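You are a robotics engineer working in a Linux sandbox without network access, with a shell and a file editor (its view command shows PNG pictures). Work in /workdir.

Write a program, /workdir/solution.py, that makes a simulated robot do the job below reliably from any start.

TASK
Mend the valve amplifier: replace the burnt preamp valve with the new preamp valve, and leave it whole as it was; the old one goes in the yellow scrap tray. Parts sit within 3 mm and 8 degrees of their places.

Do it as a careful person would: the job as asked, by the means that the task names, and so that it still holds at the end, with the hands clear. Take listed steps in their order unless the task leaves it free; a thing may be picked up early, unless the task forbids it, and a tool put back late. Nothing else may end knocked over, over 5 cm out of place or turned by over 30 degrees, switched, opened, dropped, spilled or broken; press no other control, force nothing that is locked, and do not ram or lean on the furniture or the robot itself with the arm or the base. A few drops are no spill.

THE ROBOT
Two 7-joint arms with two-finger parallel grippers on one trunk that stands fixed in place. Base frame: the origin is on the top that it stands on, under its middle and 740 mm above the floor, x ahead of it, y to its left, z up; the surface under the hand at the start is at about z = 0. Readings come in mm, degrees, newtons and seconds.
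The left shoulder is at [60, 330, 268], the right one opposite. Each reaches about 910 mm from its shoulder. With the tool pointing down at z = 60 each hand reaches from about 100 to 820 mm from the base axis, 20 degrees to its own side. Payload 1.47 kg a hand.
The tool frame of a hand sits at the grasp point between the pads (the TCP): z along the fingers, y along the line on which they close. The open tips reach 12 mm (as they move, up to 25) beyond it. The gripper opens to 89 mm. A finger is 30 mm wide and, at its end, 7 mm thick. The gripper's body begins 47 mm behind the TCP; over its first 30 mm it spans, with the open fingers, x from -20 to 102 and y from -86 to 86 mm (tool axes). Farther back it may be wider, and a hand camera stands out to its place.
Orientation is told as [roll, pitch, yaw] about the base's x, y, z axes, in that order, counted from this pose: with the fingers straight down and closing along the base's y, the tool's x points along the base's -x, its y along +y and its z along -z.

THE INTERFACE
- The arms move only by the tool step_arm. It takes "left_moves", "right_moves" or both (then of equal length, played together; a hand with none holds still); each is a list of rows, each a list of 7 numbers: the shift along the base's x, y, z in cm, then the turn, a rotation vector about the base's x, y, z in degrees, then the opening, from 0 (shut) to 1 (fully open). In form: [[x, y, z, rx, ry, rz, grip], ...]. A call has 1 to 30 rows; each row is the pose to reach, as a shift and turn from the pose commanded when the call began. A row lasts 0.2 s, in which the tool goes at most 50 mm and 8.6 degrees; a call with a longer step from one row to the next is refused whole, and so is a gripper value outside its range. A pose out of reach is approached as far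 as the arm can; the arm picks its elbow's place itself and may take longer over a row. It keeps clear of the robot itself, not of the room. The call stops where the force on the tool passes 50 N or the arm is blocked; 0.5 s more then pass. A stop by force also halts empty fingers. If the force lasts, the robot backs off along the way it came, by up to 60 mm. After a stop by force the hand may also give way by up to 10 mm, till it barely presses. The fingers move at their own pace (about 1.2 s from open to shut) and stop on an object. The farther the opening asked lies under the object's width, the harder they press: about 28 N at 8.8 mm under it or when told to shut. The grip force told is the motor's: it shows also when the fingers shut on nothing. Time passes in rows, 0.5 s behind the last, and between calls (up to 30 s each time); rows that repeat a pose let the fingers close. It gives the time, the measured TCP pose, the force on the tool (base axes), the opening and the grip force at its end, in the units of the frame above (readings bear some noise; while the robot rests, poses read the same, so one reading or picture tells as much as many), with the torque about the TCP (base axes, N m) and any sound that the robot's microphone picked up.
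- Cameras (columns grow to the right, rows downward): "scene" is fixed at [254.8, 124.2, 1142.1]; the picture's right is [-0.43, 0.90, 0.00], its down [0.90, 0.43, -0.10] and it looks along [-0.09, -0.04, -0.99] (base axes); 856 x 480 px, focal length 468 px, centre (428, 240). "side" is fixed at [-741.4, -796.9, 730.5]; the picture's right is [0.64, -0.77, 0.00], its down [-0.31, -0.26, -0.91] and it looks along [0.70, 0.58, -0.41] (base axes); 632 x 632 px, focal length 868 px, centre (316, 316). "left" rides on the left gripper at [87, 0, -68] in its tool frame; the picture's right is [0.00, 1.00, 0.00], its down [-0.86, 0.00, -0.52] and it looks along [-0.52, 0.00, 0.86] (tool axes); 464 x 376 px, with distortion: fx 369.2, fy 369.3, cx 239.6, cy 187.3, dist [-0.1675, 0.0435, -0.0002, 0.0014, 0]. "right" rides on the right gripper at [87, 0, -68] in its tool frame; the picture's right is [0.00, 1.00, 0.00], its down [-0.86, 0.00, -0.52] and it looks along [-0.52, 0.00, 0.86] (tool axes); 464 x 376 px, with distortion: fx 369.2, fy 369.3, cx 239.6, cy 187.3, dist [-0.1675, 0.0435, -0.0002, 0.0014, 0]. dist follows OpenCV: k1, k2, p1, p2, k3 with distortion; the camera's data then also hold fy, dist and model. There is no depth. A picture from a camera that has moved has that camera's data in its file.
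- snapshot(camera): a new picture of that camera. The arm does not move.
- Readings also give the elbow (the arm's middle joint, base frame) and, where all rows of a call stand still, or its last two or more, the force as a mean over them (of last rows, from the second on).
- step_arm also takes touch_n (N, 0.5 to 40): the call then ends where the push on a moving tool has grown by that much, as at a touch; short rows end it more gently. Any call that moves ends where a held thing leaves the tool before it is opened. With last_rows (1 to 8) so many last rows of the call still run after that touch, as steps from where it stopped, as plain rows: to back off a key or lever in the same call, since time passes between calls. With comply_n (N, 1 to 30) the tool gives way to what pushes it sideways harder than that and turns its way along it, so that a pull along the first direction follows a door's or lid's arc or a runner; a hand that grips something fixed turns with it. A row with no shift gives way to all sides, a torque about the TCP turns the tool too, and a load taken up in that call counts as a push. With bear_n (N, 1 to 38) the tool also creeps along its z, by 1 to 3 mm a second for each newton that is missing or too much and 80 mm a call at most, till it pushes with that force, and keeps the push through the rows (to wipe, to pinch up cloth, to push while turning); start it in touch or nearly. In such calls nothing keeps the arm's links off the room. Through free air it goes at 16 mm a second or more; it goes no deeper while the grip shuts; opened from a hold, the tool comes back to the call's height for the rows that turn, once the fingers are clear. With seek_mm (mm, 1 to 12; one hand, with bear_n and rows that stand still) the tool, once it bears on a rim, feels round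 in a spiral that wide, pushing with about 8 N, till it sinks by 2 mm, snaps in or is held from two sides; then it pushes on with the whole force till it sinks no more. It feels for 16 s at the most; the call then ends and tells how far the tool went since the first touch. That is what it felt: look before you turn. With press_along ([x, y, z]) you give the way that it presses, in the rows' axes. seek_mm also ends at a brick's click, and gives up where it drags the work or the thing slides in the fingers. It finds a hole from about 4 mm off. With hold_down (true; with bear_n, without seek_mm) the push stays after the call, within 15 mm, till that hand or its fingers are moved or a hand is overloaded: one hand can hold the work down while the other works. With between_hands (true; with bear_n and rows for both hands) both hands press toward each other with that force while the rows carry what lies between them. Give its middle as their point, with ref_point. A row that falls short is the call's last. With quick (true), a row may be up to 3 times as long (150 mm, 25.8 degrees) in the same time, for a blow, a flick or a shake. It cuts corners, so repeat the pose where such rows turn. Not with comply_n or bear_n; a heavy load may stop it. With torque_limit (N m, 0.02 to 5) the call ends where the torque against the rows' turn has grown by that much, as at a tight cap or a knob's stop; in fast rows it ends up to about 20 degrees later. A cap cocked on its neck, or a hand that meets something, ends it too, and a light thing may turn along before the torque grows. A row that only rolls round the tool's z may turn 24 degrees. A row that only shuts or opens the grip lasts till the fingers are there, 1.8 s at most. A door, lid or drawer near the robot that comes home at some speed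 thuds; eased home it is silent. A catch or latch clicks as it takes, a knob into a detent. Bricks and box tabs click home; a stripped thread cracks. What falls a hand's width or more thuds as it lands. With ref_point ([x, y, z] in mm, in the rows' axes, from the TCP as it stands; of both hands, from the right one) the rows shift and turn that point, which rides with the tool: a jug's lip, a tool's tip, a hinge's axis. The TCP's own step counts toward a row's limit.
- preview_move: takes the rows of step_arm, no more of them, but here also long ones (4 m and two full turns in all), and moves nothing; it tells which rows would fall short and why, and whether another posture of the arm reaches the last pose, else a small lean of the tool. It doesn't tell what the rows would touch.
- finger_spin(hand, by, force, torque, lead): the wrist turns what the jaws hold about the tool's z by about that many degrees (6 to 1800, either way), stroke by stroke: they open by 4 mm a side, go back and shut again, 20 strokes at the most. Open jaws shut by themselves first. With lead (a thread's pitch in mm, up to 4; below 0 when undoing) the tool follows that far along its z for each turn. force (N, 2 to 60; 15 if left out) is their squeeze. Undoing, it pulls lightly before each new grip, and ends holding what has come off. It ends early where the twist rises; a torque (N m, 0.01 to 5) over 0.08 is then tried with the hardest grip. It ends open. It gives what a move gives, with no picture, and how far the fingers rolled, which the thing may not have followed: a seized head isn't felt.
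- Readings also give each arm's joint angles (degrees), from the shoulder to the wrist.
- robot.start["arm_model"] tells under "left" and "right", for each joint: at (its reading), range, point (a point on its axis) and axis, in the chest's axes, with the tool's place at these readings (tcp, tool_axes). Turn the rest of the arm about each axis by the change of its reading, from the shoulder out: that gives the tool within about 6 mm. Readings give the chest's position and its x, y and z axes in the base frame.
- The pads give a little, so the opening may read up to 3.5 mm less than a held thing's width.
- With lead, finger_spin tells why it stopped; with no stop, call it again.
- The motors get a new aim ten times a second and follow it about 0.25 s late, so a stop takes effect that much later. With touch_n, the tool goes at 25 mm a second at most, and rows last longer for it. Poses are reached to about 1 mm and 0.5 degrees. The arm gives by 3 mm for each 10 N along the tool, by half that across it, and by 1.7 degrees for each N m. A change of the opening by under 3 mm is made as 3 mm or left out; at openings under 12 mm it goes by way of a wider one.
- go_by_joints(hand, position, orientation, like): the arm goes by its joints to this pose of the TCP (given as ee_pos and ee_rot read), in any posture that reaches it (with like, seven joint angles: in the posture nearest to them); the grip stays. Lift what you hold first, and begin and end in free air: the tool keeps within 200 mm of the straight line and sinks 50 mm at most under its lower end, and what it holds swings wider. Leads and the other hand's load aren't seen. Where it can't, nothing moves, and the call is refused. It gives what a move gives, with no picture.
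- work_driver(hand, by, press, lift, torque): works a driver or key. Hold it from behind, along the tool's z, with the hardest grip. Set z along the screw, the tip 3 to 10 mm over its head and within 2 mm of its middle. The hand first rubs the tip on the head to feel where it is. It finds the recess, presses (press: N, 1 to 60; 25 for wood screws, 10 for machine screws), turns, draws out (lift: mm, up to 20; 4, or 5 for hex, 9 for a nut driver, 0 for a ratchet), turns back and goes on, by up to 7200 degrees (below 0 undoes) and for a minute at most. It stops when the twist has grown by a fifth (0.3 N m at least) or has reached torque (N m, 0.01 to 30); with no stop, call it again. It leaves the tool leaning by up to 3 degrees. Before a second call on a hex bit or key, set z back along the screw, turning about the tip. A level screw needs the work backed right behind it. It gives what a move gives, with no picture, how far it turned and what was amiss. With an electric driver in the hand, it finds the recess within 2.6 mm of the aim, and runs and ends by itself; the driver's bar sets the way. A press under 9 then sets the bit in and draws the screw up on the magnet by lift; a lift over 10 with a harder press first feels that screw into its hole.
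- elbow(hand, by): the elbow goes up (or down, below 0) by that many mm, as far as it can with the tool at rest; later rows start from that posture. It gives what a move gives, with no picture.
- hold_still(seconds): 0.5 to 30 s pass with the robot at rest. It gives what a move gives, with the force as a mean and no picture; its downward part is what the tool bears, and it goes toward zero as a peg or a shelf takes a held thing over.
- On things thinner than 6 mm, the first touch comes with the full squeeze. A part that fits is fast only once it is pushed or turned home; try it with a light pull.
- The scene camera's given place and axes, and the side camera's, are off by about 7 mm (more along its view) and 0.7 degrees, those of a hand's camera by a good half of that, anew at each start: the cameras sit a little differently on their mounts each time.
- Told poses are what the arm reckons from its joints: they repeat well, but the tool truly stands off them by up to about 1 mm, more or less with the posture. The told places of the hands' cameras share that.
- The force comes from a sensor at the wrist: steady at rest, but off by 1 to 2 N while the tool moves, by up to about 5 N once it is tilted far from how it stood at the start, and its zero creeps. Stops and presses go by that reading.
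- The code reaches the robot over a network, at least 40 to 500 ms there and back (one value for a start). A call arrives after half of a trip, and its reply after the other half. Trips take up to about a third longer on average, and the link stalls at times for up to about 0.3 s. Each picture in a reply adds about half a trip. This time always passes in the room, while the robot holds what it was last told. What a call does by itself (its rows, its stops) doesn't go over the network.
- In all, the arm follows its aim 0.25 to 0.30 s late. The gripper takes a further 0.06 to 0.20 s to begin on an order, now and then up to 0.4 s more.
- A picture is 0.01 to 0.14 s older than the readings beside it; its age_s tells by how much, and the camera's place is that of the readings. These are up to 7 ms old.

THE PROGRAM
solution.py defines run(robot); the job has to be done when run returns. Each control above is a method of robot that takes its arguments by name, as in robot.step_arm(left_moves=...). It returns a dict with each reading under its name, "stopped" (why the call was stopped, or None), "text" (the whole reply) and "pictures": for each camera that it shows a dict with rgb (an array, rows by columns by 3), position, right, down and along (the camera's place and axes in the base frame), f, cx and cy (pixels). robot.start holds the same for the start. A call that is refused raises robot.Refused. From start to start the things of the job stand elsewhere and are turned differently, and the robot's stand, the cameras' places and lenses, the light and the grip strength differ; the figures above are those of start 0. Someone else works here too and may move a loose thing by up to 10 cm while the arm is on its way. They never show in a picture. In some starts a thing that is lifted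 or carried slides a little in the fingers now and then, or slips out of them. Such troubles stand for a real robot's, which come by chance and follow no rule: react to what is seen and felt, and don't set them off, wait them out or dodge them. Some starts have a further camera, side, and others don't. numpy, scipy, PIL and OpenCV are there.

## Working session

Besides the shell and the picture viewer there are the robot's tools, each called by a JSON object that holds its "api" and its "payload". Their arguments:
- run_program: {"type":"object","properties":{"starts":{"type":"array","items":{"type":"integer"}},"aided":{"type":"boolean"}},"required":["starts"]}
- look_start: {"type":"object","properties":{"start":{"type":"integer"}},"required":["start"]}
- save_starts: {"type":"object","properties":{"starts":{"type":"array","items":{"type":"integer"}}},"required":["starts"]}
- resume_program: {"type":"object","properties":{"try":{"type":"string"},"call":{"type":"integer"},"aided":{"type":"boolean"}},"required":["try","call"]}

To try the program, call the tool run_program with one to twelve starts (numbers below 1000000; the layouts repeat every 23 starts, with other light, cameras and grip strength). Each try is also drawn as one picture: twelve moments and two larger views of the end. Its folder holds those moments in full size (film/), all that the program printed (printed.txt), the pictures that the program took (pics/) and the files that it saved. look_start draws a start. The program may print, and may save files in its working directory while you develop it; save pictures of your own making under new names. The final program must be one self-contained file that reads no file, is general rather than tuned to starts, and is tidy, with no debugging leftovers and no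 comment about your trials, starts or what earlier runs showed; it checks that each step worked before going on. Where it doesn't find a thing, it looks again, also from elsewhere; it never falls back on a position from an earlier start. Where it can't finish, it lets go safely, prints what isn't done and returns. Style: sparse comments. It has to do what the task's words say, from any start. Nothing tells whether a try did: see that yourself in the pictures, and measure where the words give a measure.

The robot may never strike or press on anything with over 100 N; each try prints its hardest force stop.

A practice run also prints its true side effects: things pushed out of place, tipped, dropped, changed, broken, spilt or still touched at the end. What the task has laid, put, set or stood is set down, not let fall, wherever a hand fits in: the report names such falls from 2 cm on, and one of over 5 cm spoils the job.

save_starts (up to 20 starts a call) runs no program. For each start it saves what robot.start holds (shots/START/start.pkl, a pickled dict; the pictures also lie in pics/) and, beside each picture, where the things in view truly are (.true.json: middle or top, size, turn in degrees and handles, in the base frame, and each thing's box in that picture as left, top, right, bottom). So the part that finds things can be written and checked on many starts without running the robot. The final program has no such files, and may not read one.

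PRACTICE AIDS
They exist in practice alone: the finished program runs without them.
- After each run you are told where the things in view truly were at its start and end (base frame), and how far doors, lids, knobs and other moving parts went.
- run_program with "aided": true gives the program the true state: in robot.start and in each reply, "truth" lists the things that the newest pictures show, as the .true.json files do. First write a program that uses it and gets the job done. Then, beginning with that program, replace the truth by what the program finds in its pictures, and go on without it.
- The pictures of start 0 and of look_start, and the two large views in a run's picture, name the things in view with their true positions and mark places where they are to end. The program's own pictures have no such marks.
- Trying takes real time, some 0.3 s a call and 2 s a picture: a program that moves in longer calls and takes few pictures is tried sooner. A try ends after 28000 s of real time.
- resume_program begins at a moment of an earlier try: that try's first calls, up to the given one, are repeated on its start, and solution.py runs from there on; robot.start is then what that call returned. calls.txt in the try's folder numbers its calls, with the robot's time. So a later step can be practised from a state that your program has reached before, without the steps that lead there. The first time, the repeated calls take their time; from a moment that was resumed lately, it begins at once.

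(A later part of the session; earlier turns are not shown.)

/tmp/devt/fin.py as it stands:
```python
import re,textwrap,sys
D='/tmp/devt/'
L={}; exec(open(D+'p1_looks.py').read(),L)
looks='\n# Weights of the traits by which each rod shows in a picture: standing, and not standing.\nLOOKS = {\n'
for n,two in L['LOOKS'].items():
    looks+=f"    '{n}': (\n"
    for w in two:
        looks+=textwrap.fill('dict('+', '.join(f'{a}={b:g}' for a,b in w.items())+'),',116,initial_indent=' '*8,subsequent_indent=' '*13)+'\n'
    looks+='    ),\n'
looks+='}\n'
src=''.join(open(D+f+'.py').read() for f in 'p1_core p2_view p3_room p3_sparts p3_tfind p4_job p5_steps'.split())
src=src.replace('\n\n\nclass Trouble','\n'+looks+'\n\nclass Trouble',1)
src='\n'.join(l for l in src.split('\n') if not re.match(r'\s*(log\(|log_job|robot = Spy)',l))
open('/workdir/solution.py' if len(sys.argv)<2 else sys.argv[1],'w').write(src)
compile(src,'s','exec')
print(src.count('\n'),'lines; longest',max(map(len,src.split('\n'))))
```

```bash
cd /workdir/dev; cat p1_core.py; cat p2_view.py
```

```text
import copy
from itertools import product
from operator import itemgetter

import cv2
import numpy as np
from scipy import ndimage
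from scipy.spatial.transform import Rotation

UP = np.array([0., 0., 1.])
DOWN = np.diag([-1., 1., -1.])
OPEN = 88.9
DECK = 60.
HOVER = 42.
TALL = 800.
NEAR, WIDE, FAR = (7, 4, 2, 2), (12, 7, 4, 2, 2), (20, 12, 7, 4, 2, 2)
LIGHTER, REDDER, WARMER = np.array([[.3, .5, .2], [.7, -.7, 0], [.7, .1, -.6]])


class Trouble(Exception):
    pass


def check(good, trouble):
    if not good:
        raise Trouble(trouble)


def unit(v):
    return v / np.linalg.norm(v, axis=-1, keepdims=True)


def spin(rotvec):
    return cv2.Rodrigues(np.radians(np.asarray(rotvec, float)))[0]


def rotvec(M):
    return Rotation.from_matrix(M).as_rotvec(degrees=True)


def wrap(deg):
    return (deg + 180) % 360 - 180


def bearing(v):
    return np.degrees(np.arctan2(v[1], v[0]))


def tool(yaw, pitch=0., roll=0.):
    return spin([0, 0, yaw]) @ spin([0, pitch, 0]) @ spin([roll, 0, 0]) @ DOWN


def swing_twist(T):
    axis = np.cross(-UP, T[:, 2])
    swing = axis / max(np.linalg.norm(axis), 1e-9) * np.degrees(np.arccos(np.clip(-T[2, 2], -1, 1)))
    return swing, bearing((spin(-swing) @ T @ DOWN)[:, 0])


class Pose:
    """A place and axes; called with points of its own frame, it gives them in the outer one."""

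    def __init__(self, p=(0, 0, 0), R=np.eye(3)):
        self.p, self.R = np.array(p, float), R

    def __call__(self, points):
        return self.p + np.asarray(points, float) @ self.R.T

    def __matmul__(self, other):
        return Pose(self(other.p), self.R @ other.R)

    def inverse(self):
        return Pose(-self.p @ self.R, self.R.T)

    def moved(self, x, y, z=0., yaw=0.):
        return self @ Pose([x, y, z], spin([0, 0, yaw]))

    def gap(self, other):
        return np.linalg.norm(self.p - other.p)


class Arm:
    def __init__(self, robot, side):
        self.robot, self.side = robot, side
        start = robot.start
        model, chest = start['arm_model'][side], np.array(start['chest position'])
        self.at, self.limits = np.array(model['at']), np.array(model['range'])
        self.points, self.axes = np.array(model['point']) + chest, unit(np.array(model['axis']))
        self.tcp = np.array(model['tcp']) + chest
        self.tool_axes = Rotation.from_matrix(np.array(model['tool_axes']).T).as_matrix()
        self.shoulder = self.points[0]
        self.grip, self.snaps = OPEN, 0
        self.read(start)
        self.p, self.T = self.pos, self.rot

    def read(self, reply):
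        get = lambda key: np.array(reply[f'{self.side}_{key}'], float)
        self.pos, self.force, self.moment = get('ee_pos'), get('contact_force'), get('moment')
        self.rot = tool(*get('ee_rot')[::-1])
        self.width, self.joints = float(get('grip_width')), get('joint angles')
        self.text, self.stopped = reply['text'], reply.get('stopped')
        self.snaps += 'snap' in self.text

    def forward(self, q):
        M, t, points, axes = np.eye(3), np.zeros(3), [], []
        for point, axis, angle in zip(self.points, self.axes, q - self.at):
            points.append(M @ point + t)
            axes.append(M @ axis)
            Q = spin(axis * angle)
            t, M = t + M @ (point - Q @ point), M @ Q
        return M @ self.tcp + t, M @ self.tool_axes, np.array(points), np.array(axes)

    def wrist_angle(self, p, T):
        return wrap(swing_twist(T)[1] - 180 - bearing(p - self.shoulder))

    def may_reach(self, p, T, wrist_range):
        """A quick test of a pose against the length of the arm and the turn of its wrist."""
        x, y, z = (p - self.shoulder) @ T
        return np.hypot(z - 247, np.hypot(x, y) - 76) < 645 and abs(self.wrist_angle(p, T)) < wrist_range

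    def forearm(self, p, T):
        """Points under and beside the wrist and the forearm, with the elbow up."""
        wrist = flange = p - 247 * T[:, 2]
        for _ in range(3):
            span, back = np.linalg.norm(self.shoulder - wrist), unit(self.shoulder - wrist)
            along = np.clip((span ** 2 + 351 ** 2 - 298 ** 2) / (2 * span), -351, 351)
            rise = along * back + np.sqrt(351 ** 2 - along ** 2) * unit(UP - back[2] * back)
            wrist = flange + 76 * unit(rise - rise @ T[:, 2] * T[:, 2] + 1e-6)
        skin = np.array([[0, 0, -70], *product((-55, 55), (-55, 55), [-40])])
        return (np.r_[[flange], line(wrist, wrist + .7 * rise, 8)][:, None] + skin).reshape(-1, 3)

    def posture(self, p, T):
        """Elbow-up joint angles for a pose, or None."""
        sign = self.axes[0, 2]
        q = np.array([sign * bearing(p - self.shoulder), -20, 0, 130, 0, 90, -sign * self.wrist_angle(p, T)])
        for i in range(45):
            x, M, points, axes = self.forward(q)
            error = np.r_[(p - x) / 300, cv2.Rodrigues(T @ M.T)[0].ravel()]
            J = np.r_[np.cross(axes, x - points).T / 300, axes.T]
            inverse = J.T @ np.linalg.inv(J @ J.T + 1e-4 * np.eye(6))
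            relax = -np.radians(q) * [0, 0, .5, 0, .15, 0, 0] * (i < 35)
            dq = inverse @ error + (np.eye(7) - inverse @ J) @ relax
            dq *= min(1, .3 / max(abs(dq).max(), 1e-9))
            q = np.clip(q + np.degrees(dq), self.limits[:, 0] + 3, self.limits[:, 1] - 3)
        return q if np.linalg.norm(error) < 2e-3 else None

    def path(self, p0, T0, p, T, step, turn):
        """Poses along a line; the wrist turns the way that keeps it inside its range."""
        (s0, w0), (s1, _) = swing_twist(T0), swing_twist(T)
        around = wrap(bearing(p - self.shoulder) - bearing(p0 - self.shoulder))
        twist = self.wrist_angle(p, T) - self.wrist_angle(p0, T0) + around
        n = int(max(np.linalg.norm(p - p0) / step, np.hypot(twist, np.linalg.norm(s1 - s0)) / turn)) + 1
        return [(p0 + (p - p0) * k, spin(s0 + (s1 - s0) * k) @ tool(w0 + twist * k)) for k in np.arange(1, n + 1) / n]

    def rows(self, poses):
        rows, last = [], np.zeros(3)
        for p, T in poses:
            turn = rotvec(T @ self.T.T)
            same = turn + np.array([[0], [-360], [360]]) * unit(turn + 1e-9)
            last = same[np.linalg.norm(same - last, axis=1).argmin()]
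            rows.append([*map(float, np.r_[(p - self.p) / 10, last]), self.grip / OPEN])
        return rows

    def play(self, poses, **options):
        reply = self.robot.step_arm(**{f'{self.side}_moves': self.rows(poses)}, **options)
        self.read(reply)
        done = not self.stopped and 'out of reach' not in self.text
        p, T = poses[-1]
        self.p = p if np.linalg.norm(self.pos - p) < .8 else self.pos
        self.T = T if np.linalg.norm(rotvec(T @ self.rot.T)) < 1 else self.rot
        return done

    def follow(self, poses, **options):
        return all(self.play(poses[i:i + 22], **options) for i in range(0, len(poses), 22))

    def move(self, p=None, T=None, grip=None, step=25, rest=0, **options):
        self.grip = self.grip if grip is None else float(grip)
        poses = self.path(self.p, self.T, self.p if p is None else p, self.T if T is None else T, step, 7.5)
        return self.follow(poses + poses[-1:] * rest, **options)

    def reaches(self, poses):
        poses = poses[::-1 - len(poses) // 30][::-1]
        try:
            return 'every row is in reach' in self.robot.preview_move(**{f'{self.side}_moves': self.rows(poses)})['text']
        except self.robot.Refused:
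            return False

    def raise_elbow(self):
        if abs(self.joints[2]) > 35:
            try:
                self.read(self.robot.elbow(hand=self.side, by=120))
            except self.robot.Refused:
                pass

    def by_joints(self, p, T, q):
        angles = Rotation.from_matrix(T @ DOWN).as_euler('xyz', degrees=True)
        try:
            reply = self.robot.go_by_joints(hand=self.side, position=[*map(float, p)],
                                            orientation=[*map(float, angles)], like=[*map(float, q)])
        except self.robot.Refused:
            return False
        self.read(reply)
        done = not self.stopped and np.linalg.norm(self.pos - p) < 5
        self.p, self.T = (np.array(p, float), T) if done else (self.pos, self.rot)
        return done


def line(a, b, n=10):
    return np.linspace(np.array(a, float), np.array(b, float), n)


def thin_out(poses, step):
    """Keeps as few poses as make rows of a step's length without cutting corners."""
    points, kept = np.array([p for p, _ in poses]), [0]
    for i in range(2, len(poses)):
        run = points[kept[-1]:i + 1] - points[kept[-1]]
        length, turn = np.linalg.norm(run[-1]), np.linalg.norm(rotvec(poses[i][1] @ poses[kept[-1]][1].T))
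        if length > step or turn > 8 or np.linalg.norm(np.cross(run, run[-1]), axis=1).max() > 3 * length:
            kept.append(i - 1)
    return [poses[i] for i in kept[1:]]


def frame(axis):
    """Axes, as columns, whose z is the given direction and whose y is level."""
    level = unit(np.cross(UP, axis) + [1e-9, 2e-9, 0])
    return np.c_[np.cross(level, axis), level, axis]


def circle(centre, axis, radius, n=28):
    angle = np.arange(n) * 2 * np.pi / n
    return centre + radius * np.c_[np.cos(angle), np.sin(angle)] @ frame(axis)[:, :2].T


def rectangle(half, heights, n=9):
    """The four sides, anticlockwise from the one toward +x, each at its own height."""
    corners = np.array([[1, -1], [1, 1], [-1, 1], [-1, -1], [1, -1]]) * half
    return [line([*corners[i], z], [*corners[i + 1], z], n + 2)[1:-1] for i, z in enumerate(np.broadcast_to(heights, 4))]


def block_outline(pose, half, low, top, view, n=9):
    """What bounds a block seen from above: a side's lower edge if it faces the eye, else its upper edge."""
    eye = pose.inverse()(view.eye)[:2]
    return [pose(side) for side in rectangle(half, np.where(np.r_[eye, -eye] > np.r_[half, half], low, top), n)]


def sample(image, uv):
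    flat = np.float32(uv).reshape(-1, 1, 2)
    parts = [cv2.remap(image, flat[i:i + 32000], None, cv2.INTER_LINEAR, borderMode=cv2.BORDER_CONSTANT)
             for i in range(0, len(flat), 32000)]
    return np.concatenate(parts).reshape(uv.shape[:-1] + image.shape[2:])


def tip_reach(opening):
    return np.interp(opening, [0, 20, 42, 65, OPEN], [25.3, 25.6, 24.2, 20, 12])


def hand_boxes(opening):
    """The hand as boxes (low corner, high corner) in tool axes; the first six are the fingers."""
    y, z = opening / 2, tip_reach(opening)
    finger = [([-16, y, z - 42], [16, y + 7.5, z]), ([-9, y, z - 45], [9, y + 13, z - 12]),
              ([-21, y + 3, z - 58], [21, y + 22, z - 36])]
    links = [([-19, y + 3, z - 66], [19, y + 34, z - 52]), ([-19, 10, -68], [19, y + 46, z - 64])]
    mirror = lambda boxes: [([a[0], -b[1], a[2]], [b[0], -a[1], b[2]]) for a, b in boxes]
    body = [([-25, -55, -110], [25, 55, -47]), ([-38, -45, -300], [45, 45, -75]), ([-58, -18, -125], [0, 18, -85]),
            ([40, -20, -115], [75, 20, -85]), ([75, -16, -105], [113, 16, -68])]
    return np.array(finger + mirror(finger) + links + mirror(links) + body, float)


def box_points(low, high, step):
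    axes = [np.linspace(a, b, int((b - a) / step) + 2) for a, b in zip(low, high)]
    points = np.stack(np.meshgrid(*axes), -1).reshape(-1, 3)
    return points[((points == low) | (points == high)).any(1)]


def camera_axes(picture):
    return np.array([picture[key] for key in ('right', 'down', 'along')], float).T


def light_and_hue(rgb):
    logs = np.log(np.float32(rgb) + 10)
    return logs @ np.float32(LIGHTER), logs[..., ::2] - logs[..., 1:2]


class View:
    """A hand-camera picture, taken at the tool pose p, T; mount is the camera's place and axes on the tool."""

    def __init__(self, picture, p, T, mount, opening, grey=0.):
        self.K = np.array([[picture['f'], 0, picture['cx']], [0, picture.get('fy', picture['f']), picture['cy']], [0, 0, 1]])
        self.dist = np.array(picture.get('dist', np.zeros(5)), float)
        self.p, self.T, self.opening = p, T, opening
        self.eye, self.axes = p + T @ mount[0], T @ mount[1]
        self.rgb = cv2.GaussianBlur(np.float32(picture['rgb']), (0, 0), .7)
        self.light, self.hue = light_and_hue(self.rgb)
        self.hue -= grey
        self.clear = np.ones_like(self.light)
        for low, high in hand_boxes(opening)[:6]:
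            corners = self.pixel(self.p + box_points(low, high, 15) @ self.T.T)
            cv2.fillConvexPoly(self.clear, cv2.convexHull(np.int32(corners.round())), 0)
        self.clear = cv2.erode(self.clear, np.ones((5, 5)), borderValue=0)

    def pixel(self, points):
        x, y, z = np.moveaxis((points - self.eye) @ self.axes, -1, 0)
        x, y = x / np.maximum(z, 1), y / np.maximum(z, 1)
        k1, k2, p1, p2, k3 = self.dist
        r = np.minimum(x * x + y * y, 1.2)
        scale = 1 + r * (k1 + r * (k2 + r * k3)) + 2 * (p1 * y + p2 * x)
        return np.stack([x * scale + p2 * r, y * scale + p1 * r], -1) * self.K.diagonal()[:2] + self.K[:2, 2]

    def on_plane(self, uv, z):
        flat = cv2.undistortPoints(np.float64(uv).reshape(-1, 1, 2), self.K, self.dist)[:, 0]
        rays = np.c_[flat, np.ones(len(flat))] @ self.axes.T
        return self.eye + rays * (z - self.eye[2]) / np.minimum(rays[:, 2:], -.05)

    def mask(self, colour):
        red, blue = self.hue[..., 0], self.hue[..., 1]
        return {'red': (red > .13) & (blue > -.15), 'wood': (red > .05) & (blue < -.18) & (blue > -.5),
                'yellow': (red > .05) & (blue < -.48), 'green': red < -.25,
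                'grey': (abs(red) < .09) & (abs(blue) < .14)}[colour]

    def edges(self, uv, colour, reach):
        """The strongest edge across each point of a curve; colour, if known, is what grows toward its left."""
        normals = unit(np.gradient(uv, axis=0))[:, ::-1] * [1, -1]
        steps = np.arange(-reach - 1, reach + 1.1, .5)
        across = uv[:, None] + steps[:, None] * normals[:, None]
        profile = np.sqrt(sample(self.rgb, across))
        change = profile[:, 2:] - profile[:, :-2]
        strength = np.sqrt((change ** 2).mean(-1)) if colour is None else change @ colour
        best = strength[:, 1:-1].argmax(1) + 1
        before, peak, after = (strength[np.arange(len(uv)), best + i] for i in (-1, 0, 1))
        shift = steps[best + 1] + np.clip((after - before) / 4 / np.maximum(2 * peak - before - after, 1e-6), -.3, .3)
        seen = sample(self.clear, across[:, 2:-2]).min(1) > .5
        weight = np.clip(peak / .3 - .25, 0, 1) * (peak >= np.maximum(before, after))
        return normals, uv + shift[:, None] * normals, weight * seen, seen


def fit(views, outline, guess, spread, reaches=NEAR):
    """Pulls a model's outline onto the edges in the pictures; also tells the share of it that met an edge."""
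    guess = x = np.array(guess, float)
    trace = lambda x: [(view, view.pixel(points), colour) for view in views for points, colour in outline(x, view)]
    for reach in reaches:
        found = [view.edges(uv, colour, reach) for view, uv, colour in trace(x)]
        normals, targets, weights, seen = map(np.concatenate, zip(*found))
        gaps = lambda x: ((np.concatenate([uv for _, uv, _ in trace(x)]) - targets) * normals).sum(1)
        gap, step = gaps(x), np.zeros(len(x))
        J = np.array([gaps(x + nudge) - gap for nudge in np.diag(spread) / 100]).T * 100
        for _ in range(6):
            JW = J.T * weights / (1 + (4 * (gap + J @ step) / reach) ** 2)
            step = -np.linalg.solve(JW @ J + np.eye(len(x)), JW @ gap + (x - guess) / spread)
        x = x + step * spread
    return x, (weights * (abs(gaps(x)) < 1)).sum() / max(seen.sum(), len(seen) / 2)


def measure_mount(pictures, told):
    """Where the camera really sits on the hand, from the outline of the open fingers."""
    mean = dict(pictures[0], rgb=np.mean([np.sqrt(np.float32(picture['rgb'])) for picture in pictures], 0) ** 2)
    view = View(mean, np.zeros(3), np.eye(3), told, OPEN)
    view.clear[1:-1, 1:-1] = 1
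    edges = [line([15.4, 6.9, -5], [15.4, 6.9, 8]), line([15.4, 5.3, 10.8], [15.4, 3, 10.8], 6),
             line([11, 0, 11.85], [-11, 0, 11.85]), line([-14.9, 0, 7], [-14.9, 0, -3], 6)]
    mount = lambda x: (told[0] + x[:3], spin(x[3:]) @ told[1])

    def outline(x, view):
        eye, axes = mount(x)
        return [(told[0] + ((edge + [0, OPEN / 2, 0]) * [1, side, 1] - eye) @ axes @ told[1].T, -side * LIGHTER)
                for side in (1, -1) for edge in edges]

    for shift in [(0, 0, 0), *product((7, -7), repeat=3), *product((13, -13), repeat=3)]:
        x, share = fit([view], outline, [*shift, 0, 0, 0], [8, 8, 8, .4, .4, .4], (30, 22, 15, 10, 6, 3, 2, 2))
        if share > .8:
            return mount(x)
    raise Trouble('the fingers are not to be seen')
```

```bash
cd /workdir/dev; cat p3_room.py p3_sparts.py
```

```text
class Room:
    """Height maps of the things on the table."""
    CELL, CORNER, EDGE, SHELVES = 3., np.array([-210., -570.]), -30, (4, 12, DECK)

    def __init__(self):
        self.xy = self.CORNER + self.CELL * np.moveaxis(np.mgrid[:300, :480], 0, -1)
        self.things, self.top = {}, np.zeros(self.xy.shape[:2])
        self.bare = self.top > 0

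    def block(self, pose, half, height):
        return height * (abs((self.xy - pose.p[:2]) @ pose.R[:2, :2]) < np.add(half, 1.5)).all(-1)

    def disc(self, centre, radius, height):
        return height * (np.linalg.norm(self.xy - centre[:2], axis=-1) < radius + 1.5)

    def put(self, name, *shapes):
        self.things[name] = np.max([0 * self.top, *shapes], 0)
        self.top = np.max(list(self.things.values()), 0)

    def cells(self, points):
        index = np.rint((points[..., :2] - self.CORNER) / self.CELL).astype(int)
        return tuple(np.moveaxis(np.clip(index, 0, np.subtract(self.top.shape, 1)), -1, 0))

    def stamp(self, part):
        points, heights = part.pose(part.points(2)), 0 * self.top
        np.maximum.at(heights, self.cells(points), points[:, 2])
        self.put(part.name, heights)

    def at(self, points):
        return self.top[self.cells(points)]

    def without(self, part):
        rest = copy.copy(self)
        rest.things = dict(self.things)
        rest.put(part.name)
        return rest

    def widened(self, cells):
        wide = copy.copy(self)
        wide.top = ndimage.maximum_filter(self.top, 2 * cells + 1)
        return wide

    def depth(self, points):
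        return (self.at(points) - points[..., 2]).max(-1)

    def in_sight(self, eye, points):
        steps = np.arange(12, 230, 12)[:, None]
        return self.depth(points[..., None, :] + unit(eye - points)[..., None, :] * steps) < 0

    def spread(self, view, image, z):
        """A picture laid out on the level z, and where it shows that level."""
        uv = view.pixel(np.dstack([self.xy, np.full(self.top.shape, z)]))
        seen = sample(view.clear, uv)
        return sample(np.float32(image), uv) * seen, seen

    def match(self, views, colour, z, half, within=True):
        """The rectangle that holds the most of a colour, with the least of it round about."""
        shown, seen = np.sum([self.spread(view, view.mask(colour), z) for view in views], 0)
        shown = shown / np.maximum(seen, 1) * within
        n = int(np.hypot(*half) / self.CELL) + 8
        offsets = self.CELL * np.moveaxis(np.mgrid[-n:n + 1, -n:n + 1], 0, -1)
        best = -1, None
        for yaw in range(-90, 90, 4):
            beyond = (abs(offsets @ spin([0, 0, yaw])[:2, :2]) - half).max(-1)
            inner = np.clip(.5 - beyond / self.CELL, 0, 1)
            outer = (beyond < 15) - inner
            score = cv2.filter2D(shown, -1, inner / inner.sum() - .3 * outer / outer.sum())
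            if score.max() > best[0]:
                best = score.max(), Pose().moved(*self.xy.reshape(-1, 2)[score.argmax()], 0, yaw)
        return best

    def scan(self, views):
        """Marks the bare table, and as a steep slope whatever bounds it at the back."""
        level, x = np.median(views[0].light[views[0].mask('grey')]), self.xy[..., 0]
        for view in views:
            calm = np.hypot(*np.gradient(cv2.GaussianBlur(view.light, (0, 0), 1))) < .035
            self.bare |= self.spread(view, view.mask('grey') & calm & (abs(view.light - level) < .45), 0)[0] > .9
        self.bare = ndimage.binary_closing(self.bare)
        self.put('leaflet')
        unknown = ~self.bare & (self.widened(10).top == 0) & (x > 260) & (np.cumsum(self.bare & (x > 0), 0) > 15)
        depth = np.cumsum(np.cumsum(ndimage.uniform_filter(unknown * 1., 15) > .6, 0) > 0, 0) * self.CELL
        depth = ndimage.grey_closing(ndimage.grey_opening(depth, (1, 15)), (1, 41))
        self.put('leaflet', np.minimum(2.3 * ndimage.maximum_filter(depth, 15), 285))


class Part:
    """A thing of the job; its pose is that of the middle of its foot, with z toward its head."""
    FLOOR = 65
    # How far it may be off (mm along, degrees about x, y, z): where it rests, once gripped, after a carry, at home.
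    RESTING, GRIPPED, CARRIED, SEATED = [3, 3, 0, 0, 0, 0], [2, .3, 0, 0, 0, 0], [1.5, .3, 3, 1, 4, 0], [.4, .4, 4, 0, 0, 0]

    def __init__(self, name, width, boxes):
        self.name, self.width, self.span, self.boxes = name, width, width, np.array(boxes, float)
        self.length = self.boxes[..., 2].max()
        self.pose, self.lost, self.marked = Pose(), False, False

    def points(self, step, margin=0):
        return np.concatenate([box_points(low - margin, high + margin, step) for low, high in self.boxes])

    def middle(self):
        return self.pose([0, 0, self.length / 2])

    def upright(self):
        return self.pose.R[2, 2] > .985

    def refit(self, views, spread, pivot=None, reaches=NEAR):
        """The pose that fits the views, free by spread in the pivot's axes, and the share of the outline that shows."""
        pivot = pivot or self.pose.moved(0, 0, self.length)
        pose = lambda x: pivot @ Pose(x[:3], spin(x[3:])) @ pivot.inverse() @ self.pose
        x, share = fit(views, lambda x, view: self.outline(pose(x), view), np.zeros(6), np.add(spread, .01), reaches)
        log('refit', self.name, len(views), x, share)
        return pose(x), share


class Amplifier(Part):
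    """Its frame lies on the table under the middle socket, x toward the back, y toward the preamp socket."""
    HALF, BACK, SOCKET = (70.5, 139.5), 29.5, 56

    def __init__(self):
        super().__init__('amplifier', 141, [([-41, -139.5, 0], [100, 139.5, DECK])])

    def outline(self, pose, view):
        chassis = block_outline(pose.moved(self.BACK, 0), self.HALF, [0, 0, DECK, 0], DECK, view, 14)
        return [(side, REDDER) for side in chassis] + [(pose(circle([71.5, -7.7, 111.4], UP, 13.9)), LIGHTER)]

    def heights(self, room):
        at = self.pose.moved
        blocks = [(self.BACK, 0, self.HALF, DECK), (-48, 19, (9, 36), 45), (71.5, 80, (23, 36), 119), (72, -88, (21, 27), 112)]
        discs = [(71.5, -7.7, 14, 112), (0, 101, 4, 80), (0, -101, 4, 80),
                 (0, 0, 3, 136), (0, 0, 10, 131), (0, -56, 3, 128), (0, -56, 10, 123)]
        return ([room.block(at(x, y), half, z) for x, y, half, z in blocks]
                + [room.disc(at(x, y).p, radius, z) for x, y, radius, z in discs])


class Socket(Part):
    def __init__(self):
        super().__init__('socket', 23, [([-11, -11, 0], [11, 11, 8.3])])
        self.empty = False

    def outline(self, pose, view):
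        mark = [(pose.moved(-19, 0)(side), LIGHTER) for side in rectangle((4.2, 1.7), .3, 5)]
        rims = [(pose(circle(UP * self.length, UP, radius)), side * LIGHTER) for radius, side in ((11.3, 1), (6.3, -1))]
        return mark + rims * self.empty


class Cage(Part):
    ROOF, GRIP, PUSH, FLOOR = 87, 116, 22, 15
    RESTING, GRIPPED, CARRIED, SEATED = [3, 3, 0, 0, 0, 4], [2, .3, 0, 0, 0, 1], [1.5, .3, 3, 1, 4, 8], [.4, .4, 4, 0, 0, 2]

    def __init__(self):
        super().__init__('cage', 12, [([-33, -92, 0], [33, 92, self.ROOF]), ([-14, -111, 0], [14, 111, 4]),
                                      ([-6, -25, self.ROOF], [6, 25, 110])])

    def outline(self, pose, view):
        handle = block_outline(pose, (6, 25), self.ROOF + .5, 109.3, view)
        return [(side, WARMER) for side in handle] + [(pose(side), None) for side in rectangle((32.8, 92), self.ROOF, 16)]

    def grasps(self):
        return [(0, self.width, self.pose([0, 0, self.GRIP]), self.pose.R @ tool(90))]


class Rod(Part):
    """A round part whose straight shank ends at the height top; base is the radius that it stands on."""

    def __init__(self, name, width, length, top, shank, base):
        super().__init__(name, width, [([-width / 2, -width / 2, 0], [width / 2, width / 2, length])])
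        self.top, self.shank, self.base = top, shank, base
        self.domed, self.looks = top < length, LOOKS[name]

    def points(self, step, margin=0):
        points = super().points(step, margin)
        points[:, :2] /= np.maximum(np.linalg.norm(points[:, :2], axis=1, keepdims=True) / (self.width / 2 + margin), 1)
        return points

    def grasps(self):
        """Cost, width, place and axes of each grip; it is cheap to hold a rod so that it can be stood up."""
        options, shank = [], self.pose(np.arange(10, self.length - 12)[:, None] * UP)
        corners = np.concatenate([box_points(low, high, 300) for low, high in hand_boxes(self.width + 14)])
        leans = 0, -12, -24, -36, -46, -60, -75, -90, 15, 30, 45, 58, 68, 90
        for lean, yaw in product(leans, range(0, 360, 15 if self.upright() else 6)):
            T = self.pose.R @ tool(yaw, lean)
            tilt = np.degrees(np.arccos(np.clip(-T[2, 2], -1, 1)))
            if tilt > 50 or abs(T[2, 1]) > .45:
                continue
            cost = np.hypot(lean, tilt) + 40 * abs(T[2, 1]) + self.marked * min(abs(yaw - 180) / 10, 6)
            for down, back in product((20, 31), (14, 17, 20, 21.5, 23, 26, 29)):
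                p = self.pose([0, 0, self.length - down]) - T[:, 2] * back
                x, _, z = ((shank - p) @ T).T
                covered = ((abs(x) < 14) & (z < 21.8) & (z > -10)).sum()
                stands = (self.pose.inverse() @ Pose(p, T))(corners)[:, 2].min() > 4
                if covered >= 12:
                    options.append((cost + 100 * (not stands) + down / 3 + back / 2 + max(15 - covered, 0), self.width, p, T))
        for turn, lean in product((90, -90), (0, 10, -10, 20, -20, 30, -30)) if abs(self.pose.R[2, 2]) < .2 else ():
            T = tool(bearing(self.pose.R[:, 2]) + turn, lean)
            options += [(240 + abs(lean) + back, self.length, self.middle() - T[:, 2] * back, T) for back in (15, 17, 19)]
        return options


class Shield(Rod):
    GRIP, PUSH = 51, 20

    def __init__(self):
        super().__init__('shield', 26, 57, 57, 57, 13)

    def outline(self, pose, view):
        return [(pose(circle(UP * self.length, UP, radius)), colour) for radius, colour in ((13.1, None), (5.5, -LIGHTER))]


class Valve(Rod):
    """Once it is marked, its x axis points to the red stripe."""
    GRIP, PUSH, SKIN = 48, 16, 10.7
    GRIPPED, CARRIED, SEATED = [2, 0, 0, 0, 0, 6], [0, 0, 3, 0, 0, 6], [0, 0, 4, 0, 0, 6]

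    def __init__(self, name):
        super().__init__(name, 21, 54, 39.5, 32, 6)

    def outline(self, pose, view):
        stripe = pose @ Pose([self.SKIN, 0, 16], spin([0, 90, 0]))
        return [(stripe(side), REDDER) for side in rectangle((8.5, 1.25), 0, 6)]

    def find_stripe(self, views, room):
        """Turns the pose toward the narrow red ridge on the glass, if the views show one."""
        normals = circle(0, UP, 1, 180) @ frame(UP)
        skin = self.pose(self.SKIN * normals[:, None] + np.linspace(11, 21, 6)[:, None] * UP)
        ridges = []
        for view in views:
            uv = view.pixel(skin)
            red = sample(np.float32(view.hue[..., 0]), uv)
            ridge = np.median(red - np.maximum(np.roll(red, 8, 0), np.roll(red, -8, 0)), 1)
            facing = normals @ self.pose.R.T @ unit(view.eye - self.middle())
            seen = (sample(view.clear, uv).min(1) > .5) & room.in_sight(view.eye, skin[:, 2])
            ridges.append(ndimage.gaussian_filter1d(ridge, 1.5, mode='wrap') * seen * np.clip(5 * facing, 0, 1))
        turn = np.max(ridges, 0).argmax()
        log('stripe', np.max(ridges, 1), 2 * turn)
        self.marked = np.max(ridges) > .15
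        if self.marked:
            self.pose = self.pose.moved(0, 0, 0, 2 * turn)
        return self.marked
```

```bash
cd /workdir/dev; cat p3_tfind.py; cut -c1-200 p1_looks.py; cat dbg.py fin.py
```

```text
class Finder:
    """Scores guesses at a rod's pose by how its shape shows in some views.

    A guess is a row: x and y of the top of the shank, the level that the rod rests on, its bearing and its tilt."""

    def __init__(self, rod, views, room, near):
        self.rod, self.views, self.room, self.near = rod, views, room.without(rod), near
        self.props = self.room.widened(4)
        self.cues, self.bustle = [], []
        for view in views:
            scale = view.K[0, 0] / np.linalg.norm(view.eye - near)
            light = cv2.GaussianBlur(view.light, (0, 0), np.sqrt(max((.7 * scale) ** 2 - .5, .1)))
            slope = np.hypot(*np.gradient(light)) * scale
            self.cues.append(np.float32(np.dstack([light, slope / (slope + .045), view.hue])))
            plain = np.maximum(1 - np.linalg.norm(view.hue, axis=-1) / .4, 0)
            self.bustle.append(cv2.GaussianBlur(np.float32(self.cues[-1][..., 1] * plain), (0, 0), 7 * scale))

    def poses(self, guesses):
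        rod = self.rod
        x, y, level, yaw, tilt = guesses.T
        cos, sin, yaw = np.cos(np.radians(tilt)), np.sin(np.radians(tilt)), np.radians(yaw)
        rise = np.max([rod.top * cos + rod.base * sin, rod.shank * cos + rod.width / 2 * sin], 0)
        return np.c_[x, y, level + rise], np.c_[sin * np.cos(yaw), sin * np.sin(yaw), cos]

    def pose(self, guess):
        (head,), (axis,) = self.poses(guess[None])
        return Pose(head, frame(axis)).moved(0, 0, -self.rod.top)

    def guess(self, pose):
        head, axis = pose([0, 0, self.rod.top]), pose.R[:, 2]
        guess = np.array([[*head[:2], 0, bearing(axis), np.degrees(np.arccos(np.clip(axis[2], -1, 1)))]])
        guess[0, 4] = 0 if guess[0, 4] < 10 else 90 if guess[0, 4] > 82 else guess[0, 4]
        guess[0, 2] = head[2] - self.poses(guess)[0][0, 2]
        return guess

    def traits(self, view, cues, heads, axes):
        radius, shank, dome = self.rod.width / 2, self.rod.shank, self.rod.domed
        rays = unit(view.eye - heads)
        facing = (axes * rays).sum(1, keepdims=True)
        across = unit(np.cross(axes, rays) + 1e-6)
        head, foot, right, ahead = (view.pixel(heads + offset) @ [[1], [1j]] for offset in
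                                    (0, -shank * axes, radius * across, radius * np.cross(rays, across)))
        shrink = 1 / (1 + facing * shank / np.linalg.norm(view.eye - heads, axis=1, keepdims=True)) - 1

        def probe(down, x, y, image=cues):
            """The cues at a share of the way down the shank, and x, y radii to its side and toward its head."""
            z = head + (foot - head) * down + (1 + shrink * down) * ((right - head) * x + (ahead - head) * y)
            return sample(image, np.stack([z.real, z.imag], -1))

        def rims(gap):
            x, y = np.cos(np.linspace(.45, 2.7, 5)), np.sin(np.linspace(.45, 2.7, 5))
            return dict(side=probe(np.repeat([.1, .37, .63, .9], 2), np.tile([1, -1], 4) * (1 + gap), 0),
                        head=probe(0, x * (1 + gap), y * (np.maximum(abs(facing), dome) + gap)),
                        foot=probe(1, x * (1 + gap), -y * (abs(facing) + gap)), neck=probe(0, x * .85, -y * (facing + gap)))

        def front(down, x, depth=1., shift=0.):
            return probe(down, x, shift - facing * np.sqrt(depth ** 2 - x ** 2))

        def end(down, size):
            return probe(down, size * around[0], size * around[1] * abs(facing))[..., 0]

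        def comb(down):
            """How much more the light changes across the axis than along it."""
            light = probe(np.repeat([down - .05, down + .05], 9), np.tile(np.linspace(-.6, .6, 9), 2), 0)[..., 0].reshape(-1, 2, 9)
            return np.tanh((abs(np.diff(light, axis=2)).mean(1) - abs(np.diff(light, axis=1))[:, 0, 1:]) / .1)

        inner, outer, three = rims(-.26), rims(.28), np.array([-.45, 0, .45])
        around = np.cos(np.arange(6) * np.pi / 3), np.sin(np.arange(6) * np.pi / 3)
        cap = probe(0, .38 * around[0], .38 * around[1] + .25 * dome * (1 - abs(facing)))
        body = front(np.repeat([.25, .5, .7], 3), np.tile(three, 3))
        outside = np.concatenate([outer['side'], outer['head'], outer['foot']], 1)
        ground = np.median(outside[..., 0], 1)[:, None]
        found = dict(busy_cap=np.c_[cap[..., 1], inner['head'][..., 1]], busy_body=body[..., 1], busy_ground=outside[..., 1],
                     tint=np.minimum(np.linalg.norm(np.concatenate([cap, body], 1)[..., 2:], axis=-1) / .4, 1),
                     cap=np.tanh((cap[..., 0] - ground) / .4), band=np.tanh((body[:, :3, 0] - ground) / .4),
                     core=np.tanh((body[:, 3:, 0] - ground) / .4))
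        for name in inner:
            change = outer[name] - inner[name]
            found['dark_' + name] = np.tanh(change[..., 0] / .25)
            found['sharp_' + name] = np.tanh(abs(change[..., 0]) / .25 + abs(change[..., 2:]).sum(-1) / .25)
        sideways = np.clip(2.5 - 3 * abs(facing), 0, 1)
        if dome:
            rings = [front(np.repeat([.11, .84], 3), np.tile(three, 2), .86, shift)[..., 0] for shift in (0, -.2, .2)]
            pip = probe(-.37, np.array([0, -.55, .55]), 0)
            red = probe(np.repeat([.6, .8], 11), np.tile(np.linspace(-1.25, 1.25, 11), 2), 0)[..., 2].reshape(-1, 2, 11).mean(1)
            found.update(rings=np.tanh((rings[0] - (rings[1] + rings[2]) / 2) / .08),
                         pip=np.tanh((pip[:, 1:, 0].min(1, keepdims=True) - pip[:, :1, 0]) / .15) * sideways,
                         pins=comb(1.13) * sideways, comb_cap=comb(-.14) * sideways, busy_pins=probe(1.13, three, 0)[..., 1] * sideways,
                         busy_pip=(pip[:, :1, 1] - pip[:, 1:, 1]) * sideways, busy_beyond=probe(1.37, three, 0)[..., 1] * sideways,
                         dark_plate=np.tanh((front(.02, three)[..., 0] - front(-.1, three)[..., 0]) / .3) * sideways,
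                         bright_pins=np.tanh((probe(1.13, three, 0)[..., 0] - probe(.94, three, 0)[..., 0]) / .3) * sideways,
                         stripe=np.tanh((red[:, 1:-1] - np.maximum(red[:, 2:], red[:, :-2])).max(1, keepdims=True) / .15))
        else:
            found.update(hole=np.tanh((end(0, .72) - end(0, .15) - .2) / .4) * np.clip(3 * facing - .3, 0, 1),
                         mouth=np.tanh((end(1, 1.1) - end(1, .65)) / .3) * np.clip(-3 * facing - .3, 0, 1),
                         streak=np.tanh((body[..., 0].reshape(-1, 3, 3).max(2) - inner['side'][..., 0].mean(1)[:, None]) / .5))
        seen = probe(np.array([0, 0, 0, 1]), np.array([-1, 0, 1, 0]), np.array([0, 1, 0, 0]), view.clear).min(1) > .5
        return {name: values.mean(1) for name, values in found.items()}, seen & self.room.in_sight(view.eye, heads + 4 * UP)

    def mean_traits(self, guesses):
        found = [self.traits(view, cues, *self.poses(guesses)) for view, cues in zip(self.views, self.cues)]
        count = sum(seen for _, seen in found)
        return {name: sum(traits[name] * seen for traits, seen in found) / np.maximum(count, 1) for name in found[0][0]}, count

    def score(self, guesses):
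        traits, count = self.mean_traits(guesses)
        heads, axes = self.poses(guesses)
        level, tilt = guesses[:, 2], guesses[:, 4]
        score = np.where(tilt == 0, *(sum(weight * traits.get(name, 1) for name, weight in looks.items()) for looks in self.rod.looks))
        sunk = self.room.depth(heads[:, None] - axes[:, None] * self.rod.shank * [[0], [.5], [1]]) + 2
        unpropped = (tilt < 32) | (self.props.at(heads) < level + 8)
        seen = count / len(self.views)
        return (np.minimum(score, score * np.sqrt(seen)) - 3 * (1 - seen) - 9 * (seen == 0)
                - np.clip(sunk / 6, 0, 5) - (tilt % 90 > 0) * (.3 + 4 * unpropped) - (level > 30))

    def seeds(self, radius):
        xy = self.room.xy[self.room.xy[..., 0] > Room.EDGE]
        top, seeds = self.room.at(xy), []
        places = np.r_[np.c_[xy, 0 * top][top < 30], np.c_[xy, top][np.isin(top, Room.SHELVES)]]
        away = np.linalg.norm(places[:, :2] - self.near[:2], axis=1)
        places = places[away < radius + away.min()]
        for tilt, turns in ((0, 1), (45, 10), (72, 14), (90, 20)):
            guesses = np.c_[places, np.full((len(places), 2), [0, tilt])]
            heads = self.poses(guesses)[0]
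            seen = [sample(view.clear, view.pixel(heads)) * self.room.in_sight(view.eye, heads + 4 * UP) for view in self.views]
            busy = sum(sample(image, view.pixel(heads)) * share for view, image, share in zip(self.views, self.bustle, seen))
            best = np.argsort(-busy / np.maximum(sum(seen), 1))[:900]
            seeds += [guesses[best] + [0, 0, 0, yaw, 0] for yaw in np.arange(turns) * 360 / turns]
        return np.concatenate(seeds)

    def refine(self, guesses, rounds=6, step=2.):
        """The best guesses after some rounds of trying out their neighbours, and their scores."""
        random = np.random.default_rng(0)
        for i in range(rounds):
            guesses = guesses[:max(120 >> i, 6)]
            nudges = random.normal(size=(len(guesses), 40, 5)) * [1, 1, 0, 4, 4] * step * .7 ** i
            nudges[:, 0] = 0
            nudges[..., 4] *= guesses[:, 4:] % 90 > 0
            tried = guesses[:, None] + nudges
            scores = self.score(tried.reshape(-1, 5)).reshape(len(guesses), -1)
            order = np.argsort(-scores.max(1))
            guesses, scores = tried[order, scores.argmax(1)[order]], scores.max(1)[order]
        return guesses, scores

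    def search(self, radius):
        seeds = self.seeds(radius)
        return self.refine(seeds[np.argsort(-self.score(seeds))])


LOOKS = {
    'new valve': (dict(busy_cap=4.8, busy_body=1.3, busy_ground=-4, tint=-6.9, band=-1.5, core=0.5, sharp_side=3.5, dark_head=4.6, sharp_head=5.3, dark_foot=-3.2, sharp_foot=5.7, dark_neck=2.5, sharp_
                  dict(busy_cap=5.6, busy_body=-0.4, busy_ground=-1.3, tint=-4.7, cap=1.3, core=1.2, sharp_side=0.6, dark_head=4, sharp_head=3.5, dark_foot=0.7, sharp_foot=3.8, dark_neck=-0.3, sharp_n
    'burnt valve': (dict(tint=1.4, cap=2.2, band=-1.9, core=-0.9, sharp_side=1.2, dark_head=-2.7, sharp_head=0.9, sharp_foot=1.3, dark_neck=-1.5, rings=3, bias=-12.2),
                    dict(cap=1.4, band=-3.4, dark_side=2.1, sharp_side=2.8, dark_head=-3.8, sharp_head=1.4, sharp_foot=1.7, dark_neck=-3, rings=-1.4, pip=-0.6, comb_cap=-1.8, busy_pins=0.9, busy_pip=1
    'shield': (dict(dark_side=-0.4, sharp_side=1.5, dark_head=-3.6, sharp_head=0.5, dark_neck=-3.8, sharp_neck=1.2, hole=5.2, streak=-0.5, bias=-11.1),
               dict(busy_body=1.5, tint=-0.8, cap=0.4, dark_side=-4.5, sharp_side=0.3, dark_head=-0.7, sharp_head=-1.5, dark_foot=-1.3, sharp_foot=3.2, dark_neck=0.8, sharp_neck=2.1, hole=4, mouth=5.7

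import pickle as _pk
_D={}
def log(*a):
    if a[0]=='TAG': _D['spy'].tag='_'.join(a[1:]).replace(' ','_'); return
    if a[0] in('found','sight','off','refit','TROUBLE','stripe'): a=a+tuple(_truth(a))
    with open('log.txt','a') as f: print(*[np.round(x,2) if isinstance(x,(np.ndarray,float)) else x for x in a],file=f)
class Spy:
    def __init__(s,r): s.r=r; s.start=r.start; s.Refused=r.Refused; s.n=0; s.truth={}; s.tag=''; s.note(r.start); s.pics=[]; s.last=r.start; _D['spy']=s
    def note(s,o):
        for t in o.get('truth',[]): s.truth[t['name']+('_top' if 'top' in t else '')]=t
    def __getattr__(s,name):
        def call(**kw):
            s.n+=1
            try: o=getattr(s.r,name)(**kw)
            except s.Refused as e:
                log(s.n,name,'REFUSED',str(e)[:200]); raise
            s.note(o)
            opt={k:v for k,v in kw.items() if not k.endswith('_moves') and k not in('position','orientation','like','hand')}
            h='right' if 'right_moves' in kw or kw.get('hand')=='right' else 'left'
            if name=='snapshot':
                p=dict(o['pictures'][kw['camera']]); p.pop('rgb')
                s.pics.append(dict(n=s.n,tag=s.tag,cam=kw['camera'],pic=p,truth=o.get('truth'),pos=s.last['left_ee_pos'],rot=s.last['left_ee_rot'],w=s.last['left_grip_width']))
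                cv2.imwrite(f"v{s.n:03d}_{s.tag}.png",o['pictures'][kw['camera']]['rgb'][...,::-1])
                _pk.dump(s.pics,open('pics.pkl','wb'))
                log(s.n,'snap',s.tag)
            elif name=='preview_move':
                if 'every row is in reach' not in o['text']: log(s.n,'preview',o['text'][:120])
            else:
                s.last=o
                extra=[l[:150] for l in o['text'].split('\n') if not l.startswith(('left_','right_','time','chest','left joints allow','right joints allow'))]
                log(s.n,name[:4],h[0],'t',o['time'],o[h+'_ee_pos'],o[h+'_ee_rot'],'F',o[h+'_contact_force'],'M',o[h+'_moment'],'w',o[h+'_grip_width'],'J',[int(j) for j in o[h+'_joint angles']],opt or '',extra or '')
            return o
        return call

NAMES={'cage':'valve cage','shield':'valve shield','burnt':'burnt preamp valve','new':'new preamp valve','socket':'new preamp valve'}
def _truth(a):
    s=_D['spy']; t=s.truth.get(NAMES.get(s.tag.split('_')[0]))
    return ['| T',t['centre'],t['yaw'],t['tilt']] if t else []
def log_job(job):
    _D['job']=job
    if 'hook' in globals(): hook(job)
import re,textwrap,sys
D='/workdir/dev/'
L={}; exec(open(D+'p1_looks.py').read(),L)
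looks='\n# Weights of the traits by which each rod shows in a picture: standing, and not standing.\nLOOKS = {\n'
for n,two in L['LOOKS'].items():
    looks+=f"    '{n}': (\n"
    for w in two:
        looks+=textwrap.fill('dict('+', '.join(f'{a}={b:g}' for a,b in w.items())+'),',116,initial_indent=' '*8,subsequent_indent=' '*13)+'\n'
    looks+='    ),\n'
looks+='}\n'
src=''.join(open(D+f+'.py').read() for f in 'p1_core p2_view p3_room p3_sparts p3_tfind p4_job p5_steps'.split())
src=src.replace('\n\n\nclass Trouble','\n'+looks+'\n\nclass Trouble',1)
src='\n'.join(l for l in src.split('\n') if not re.match(r'\s*(log\(|log_job|robot = Spy)',l))
open('/workdir/solution.py' if len(sys.argv)<2 else sys.argv[1],'w').write(src)
compile(src,'s','exec')
print(src.count('\n'),'lines; longest',max(map(len,src.split('\n'))))
```

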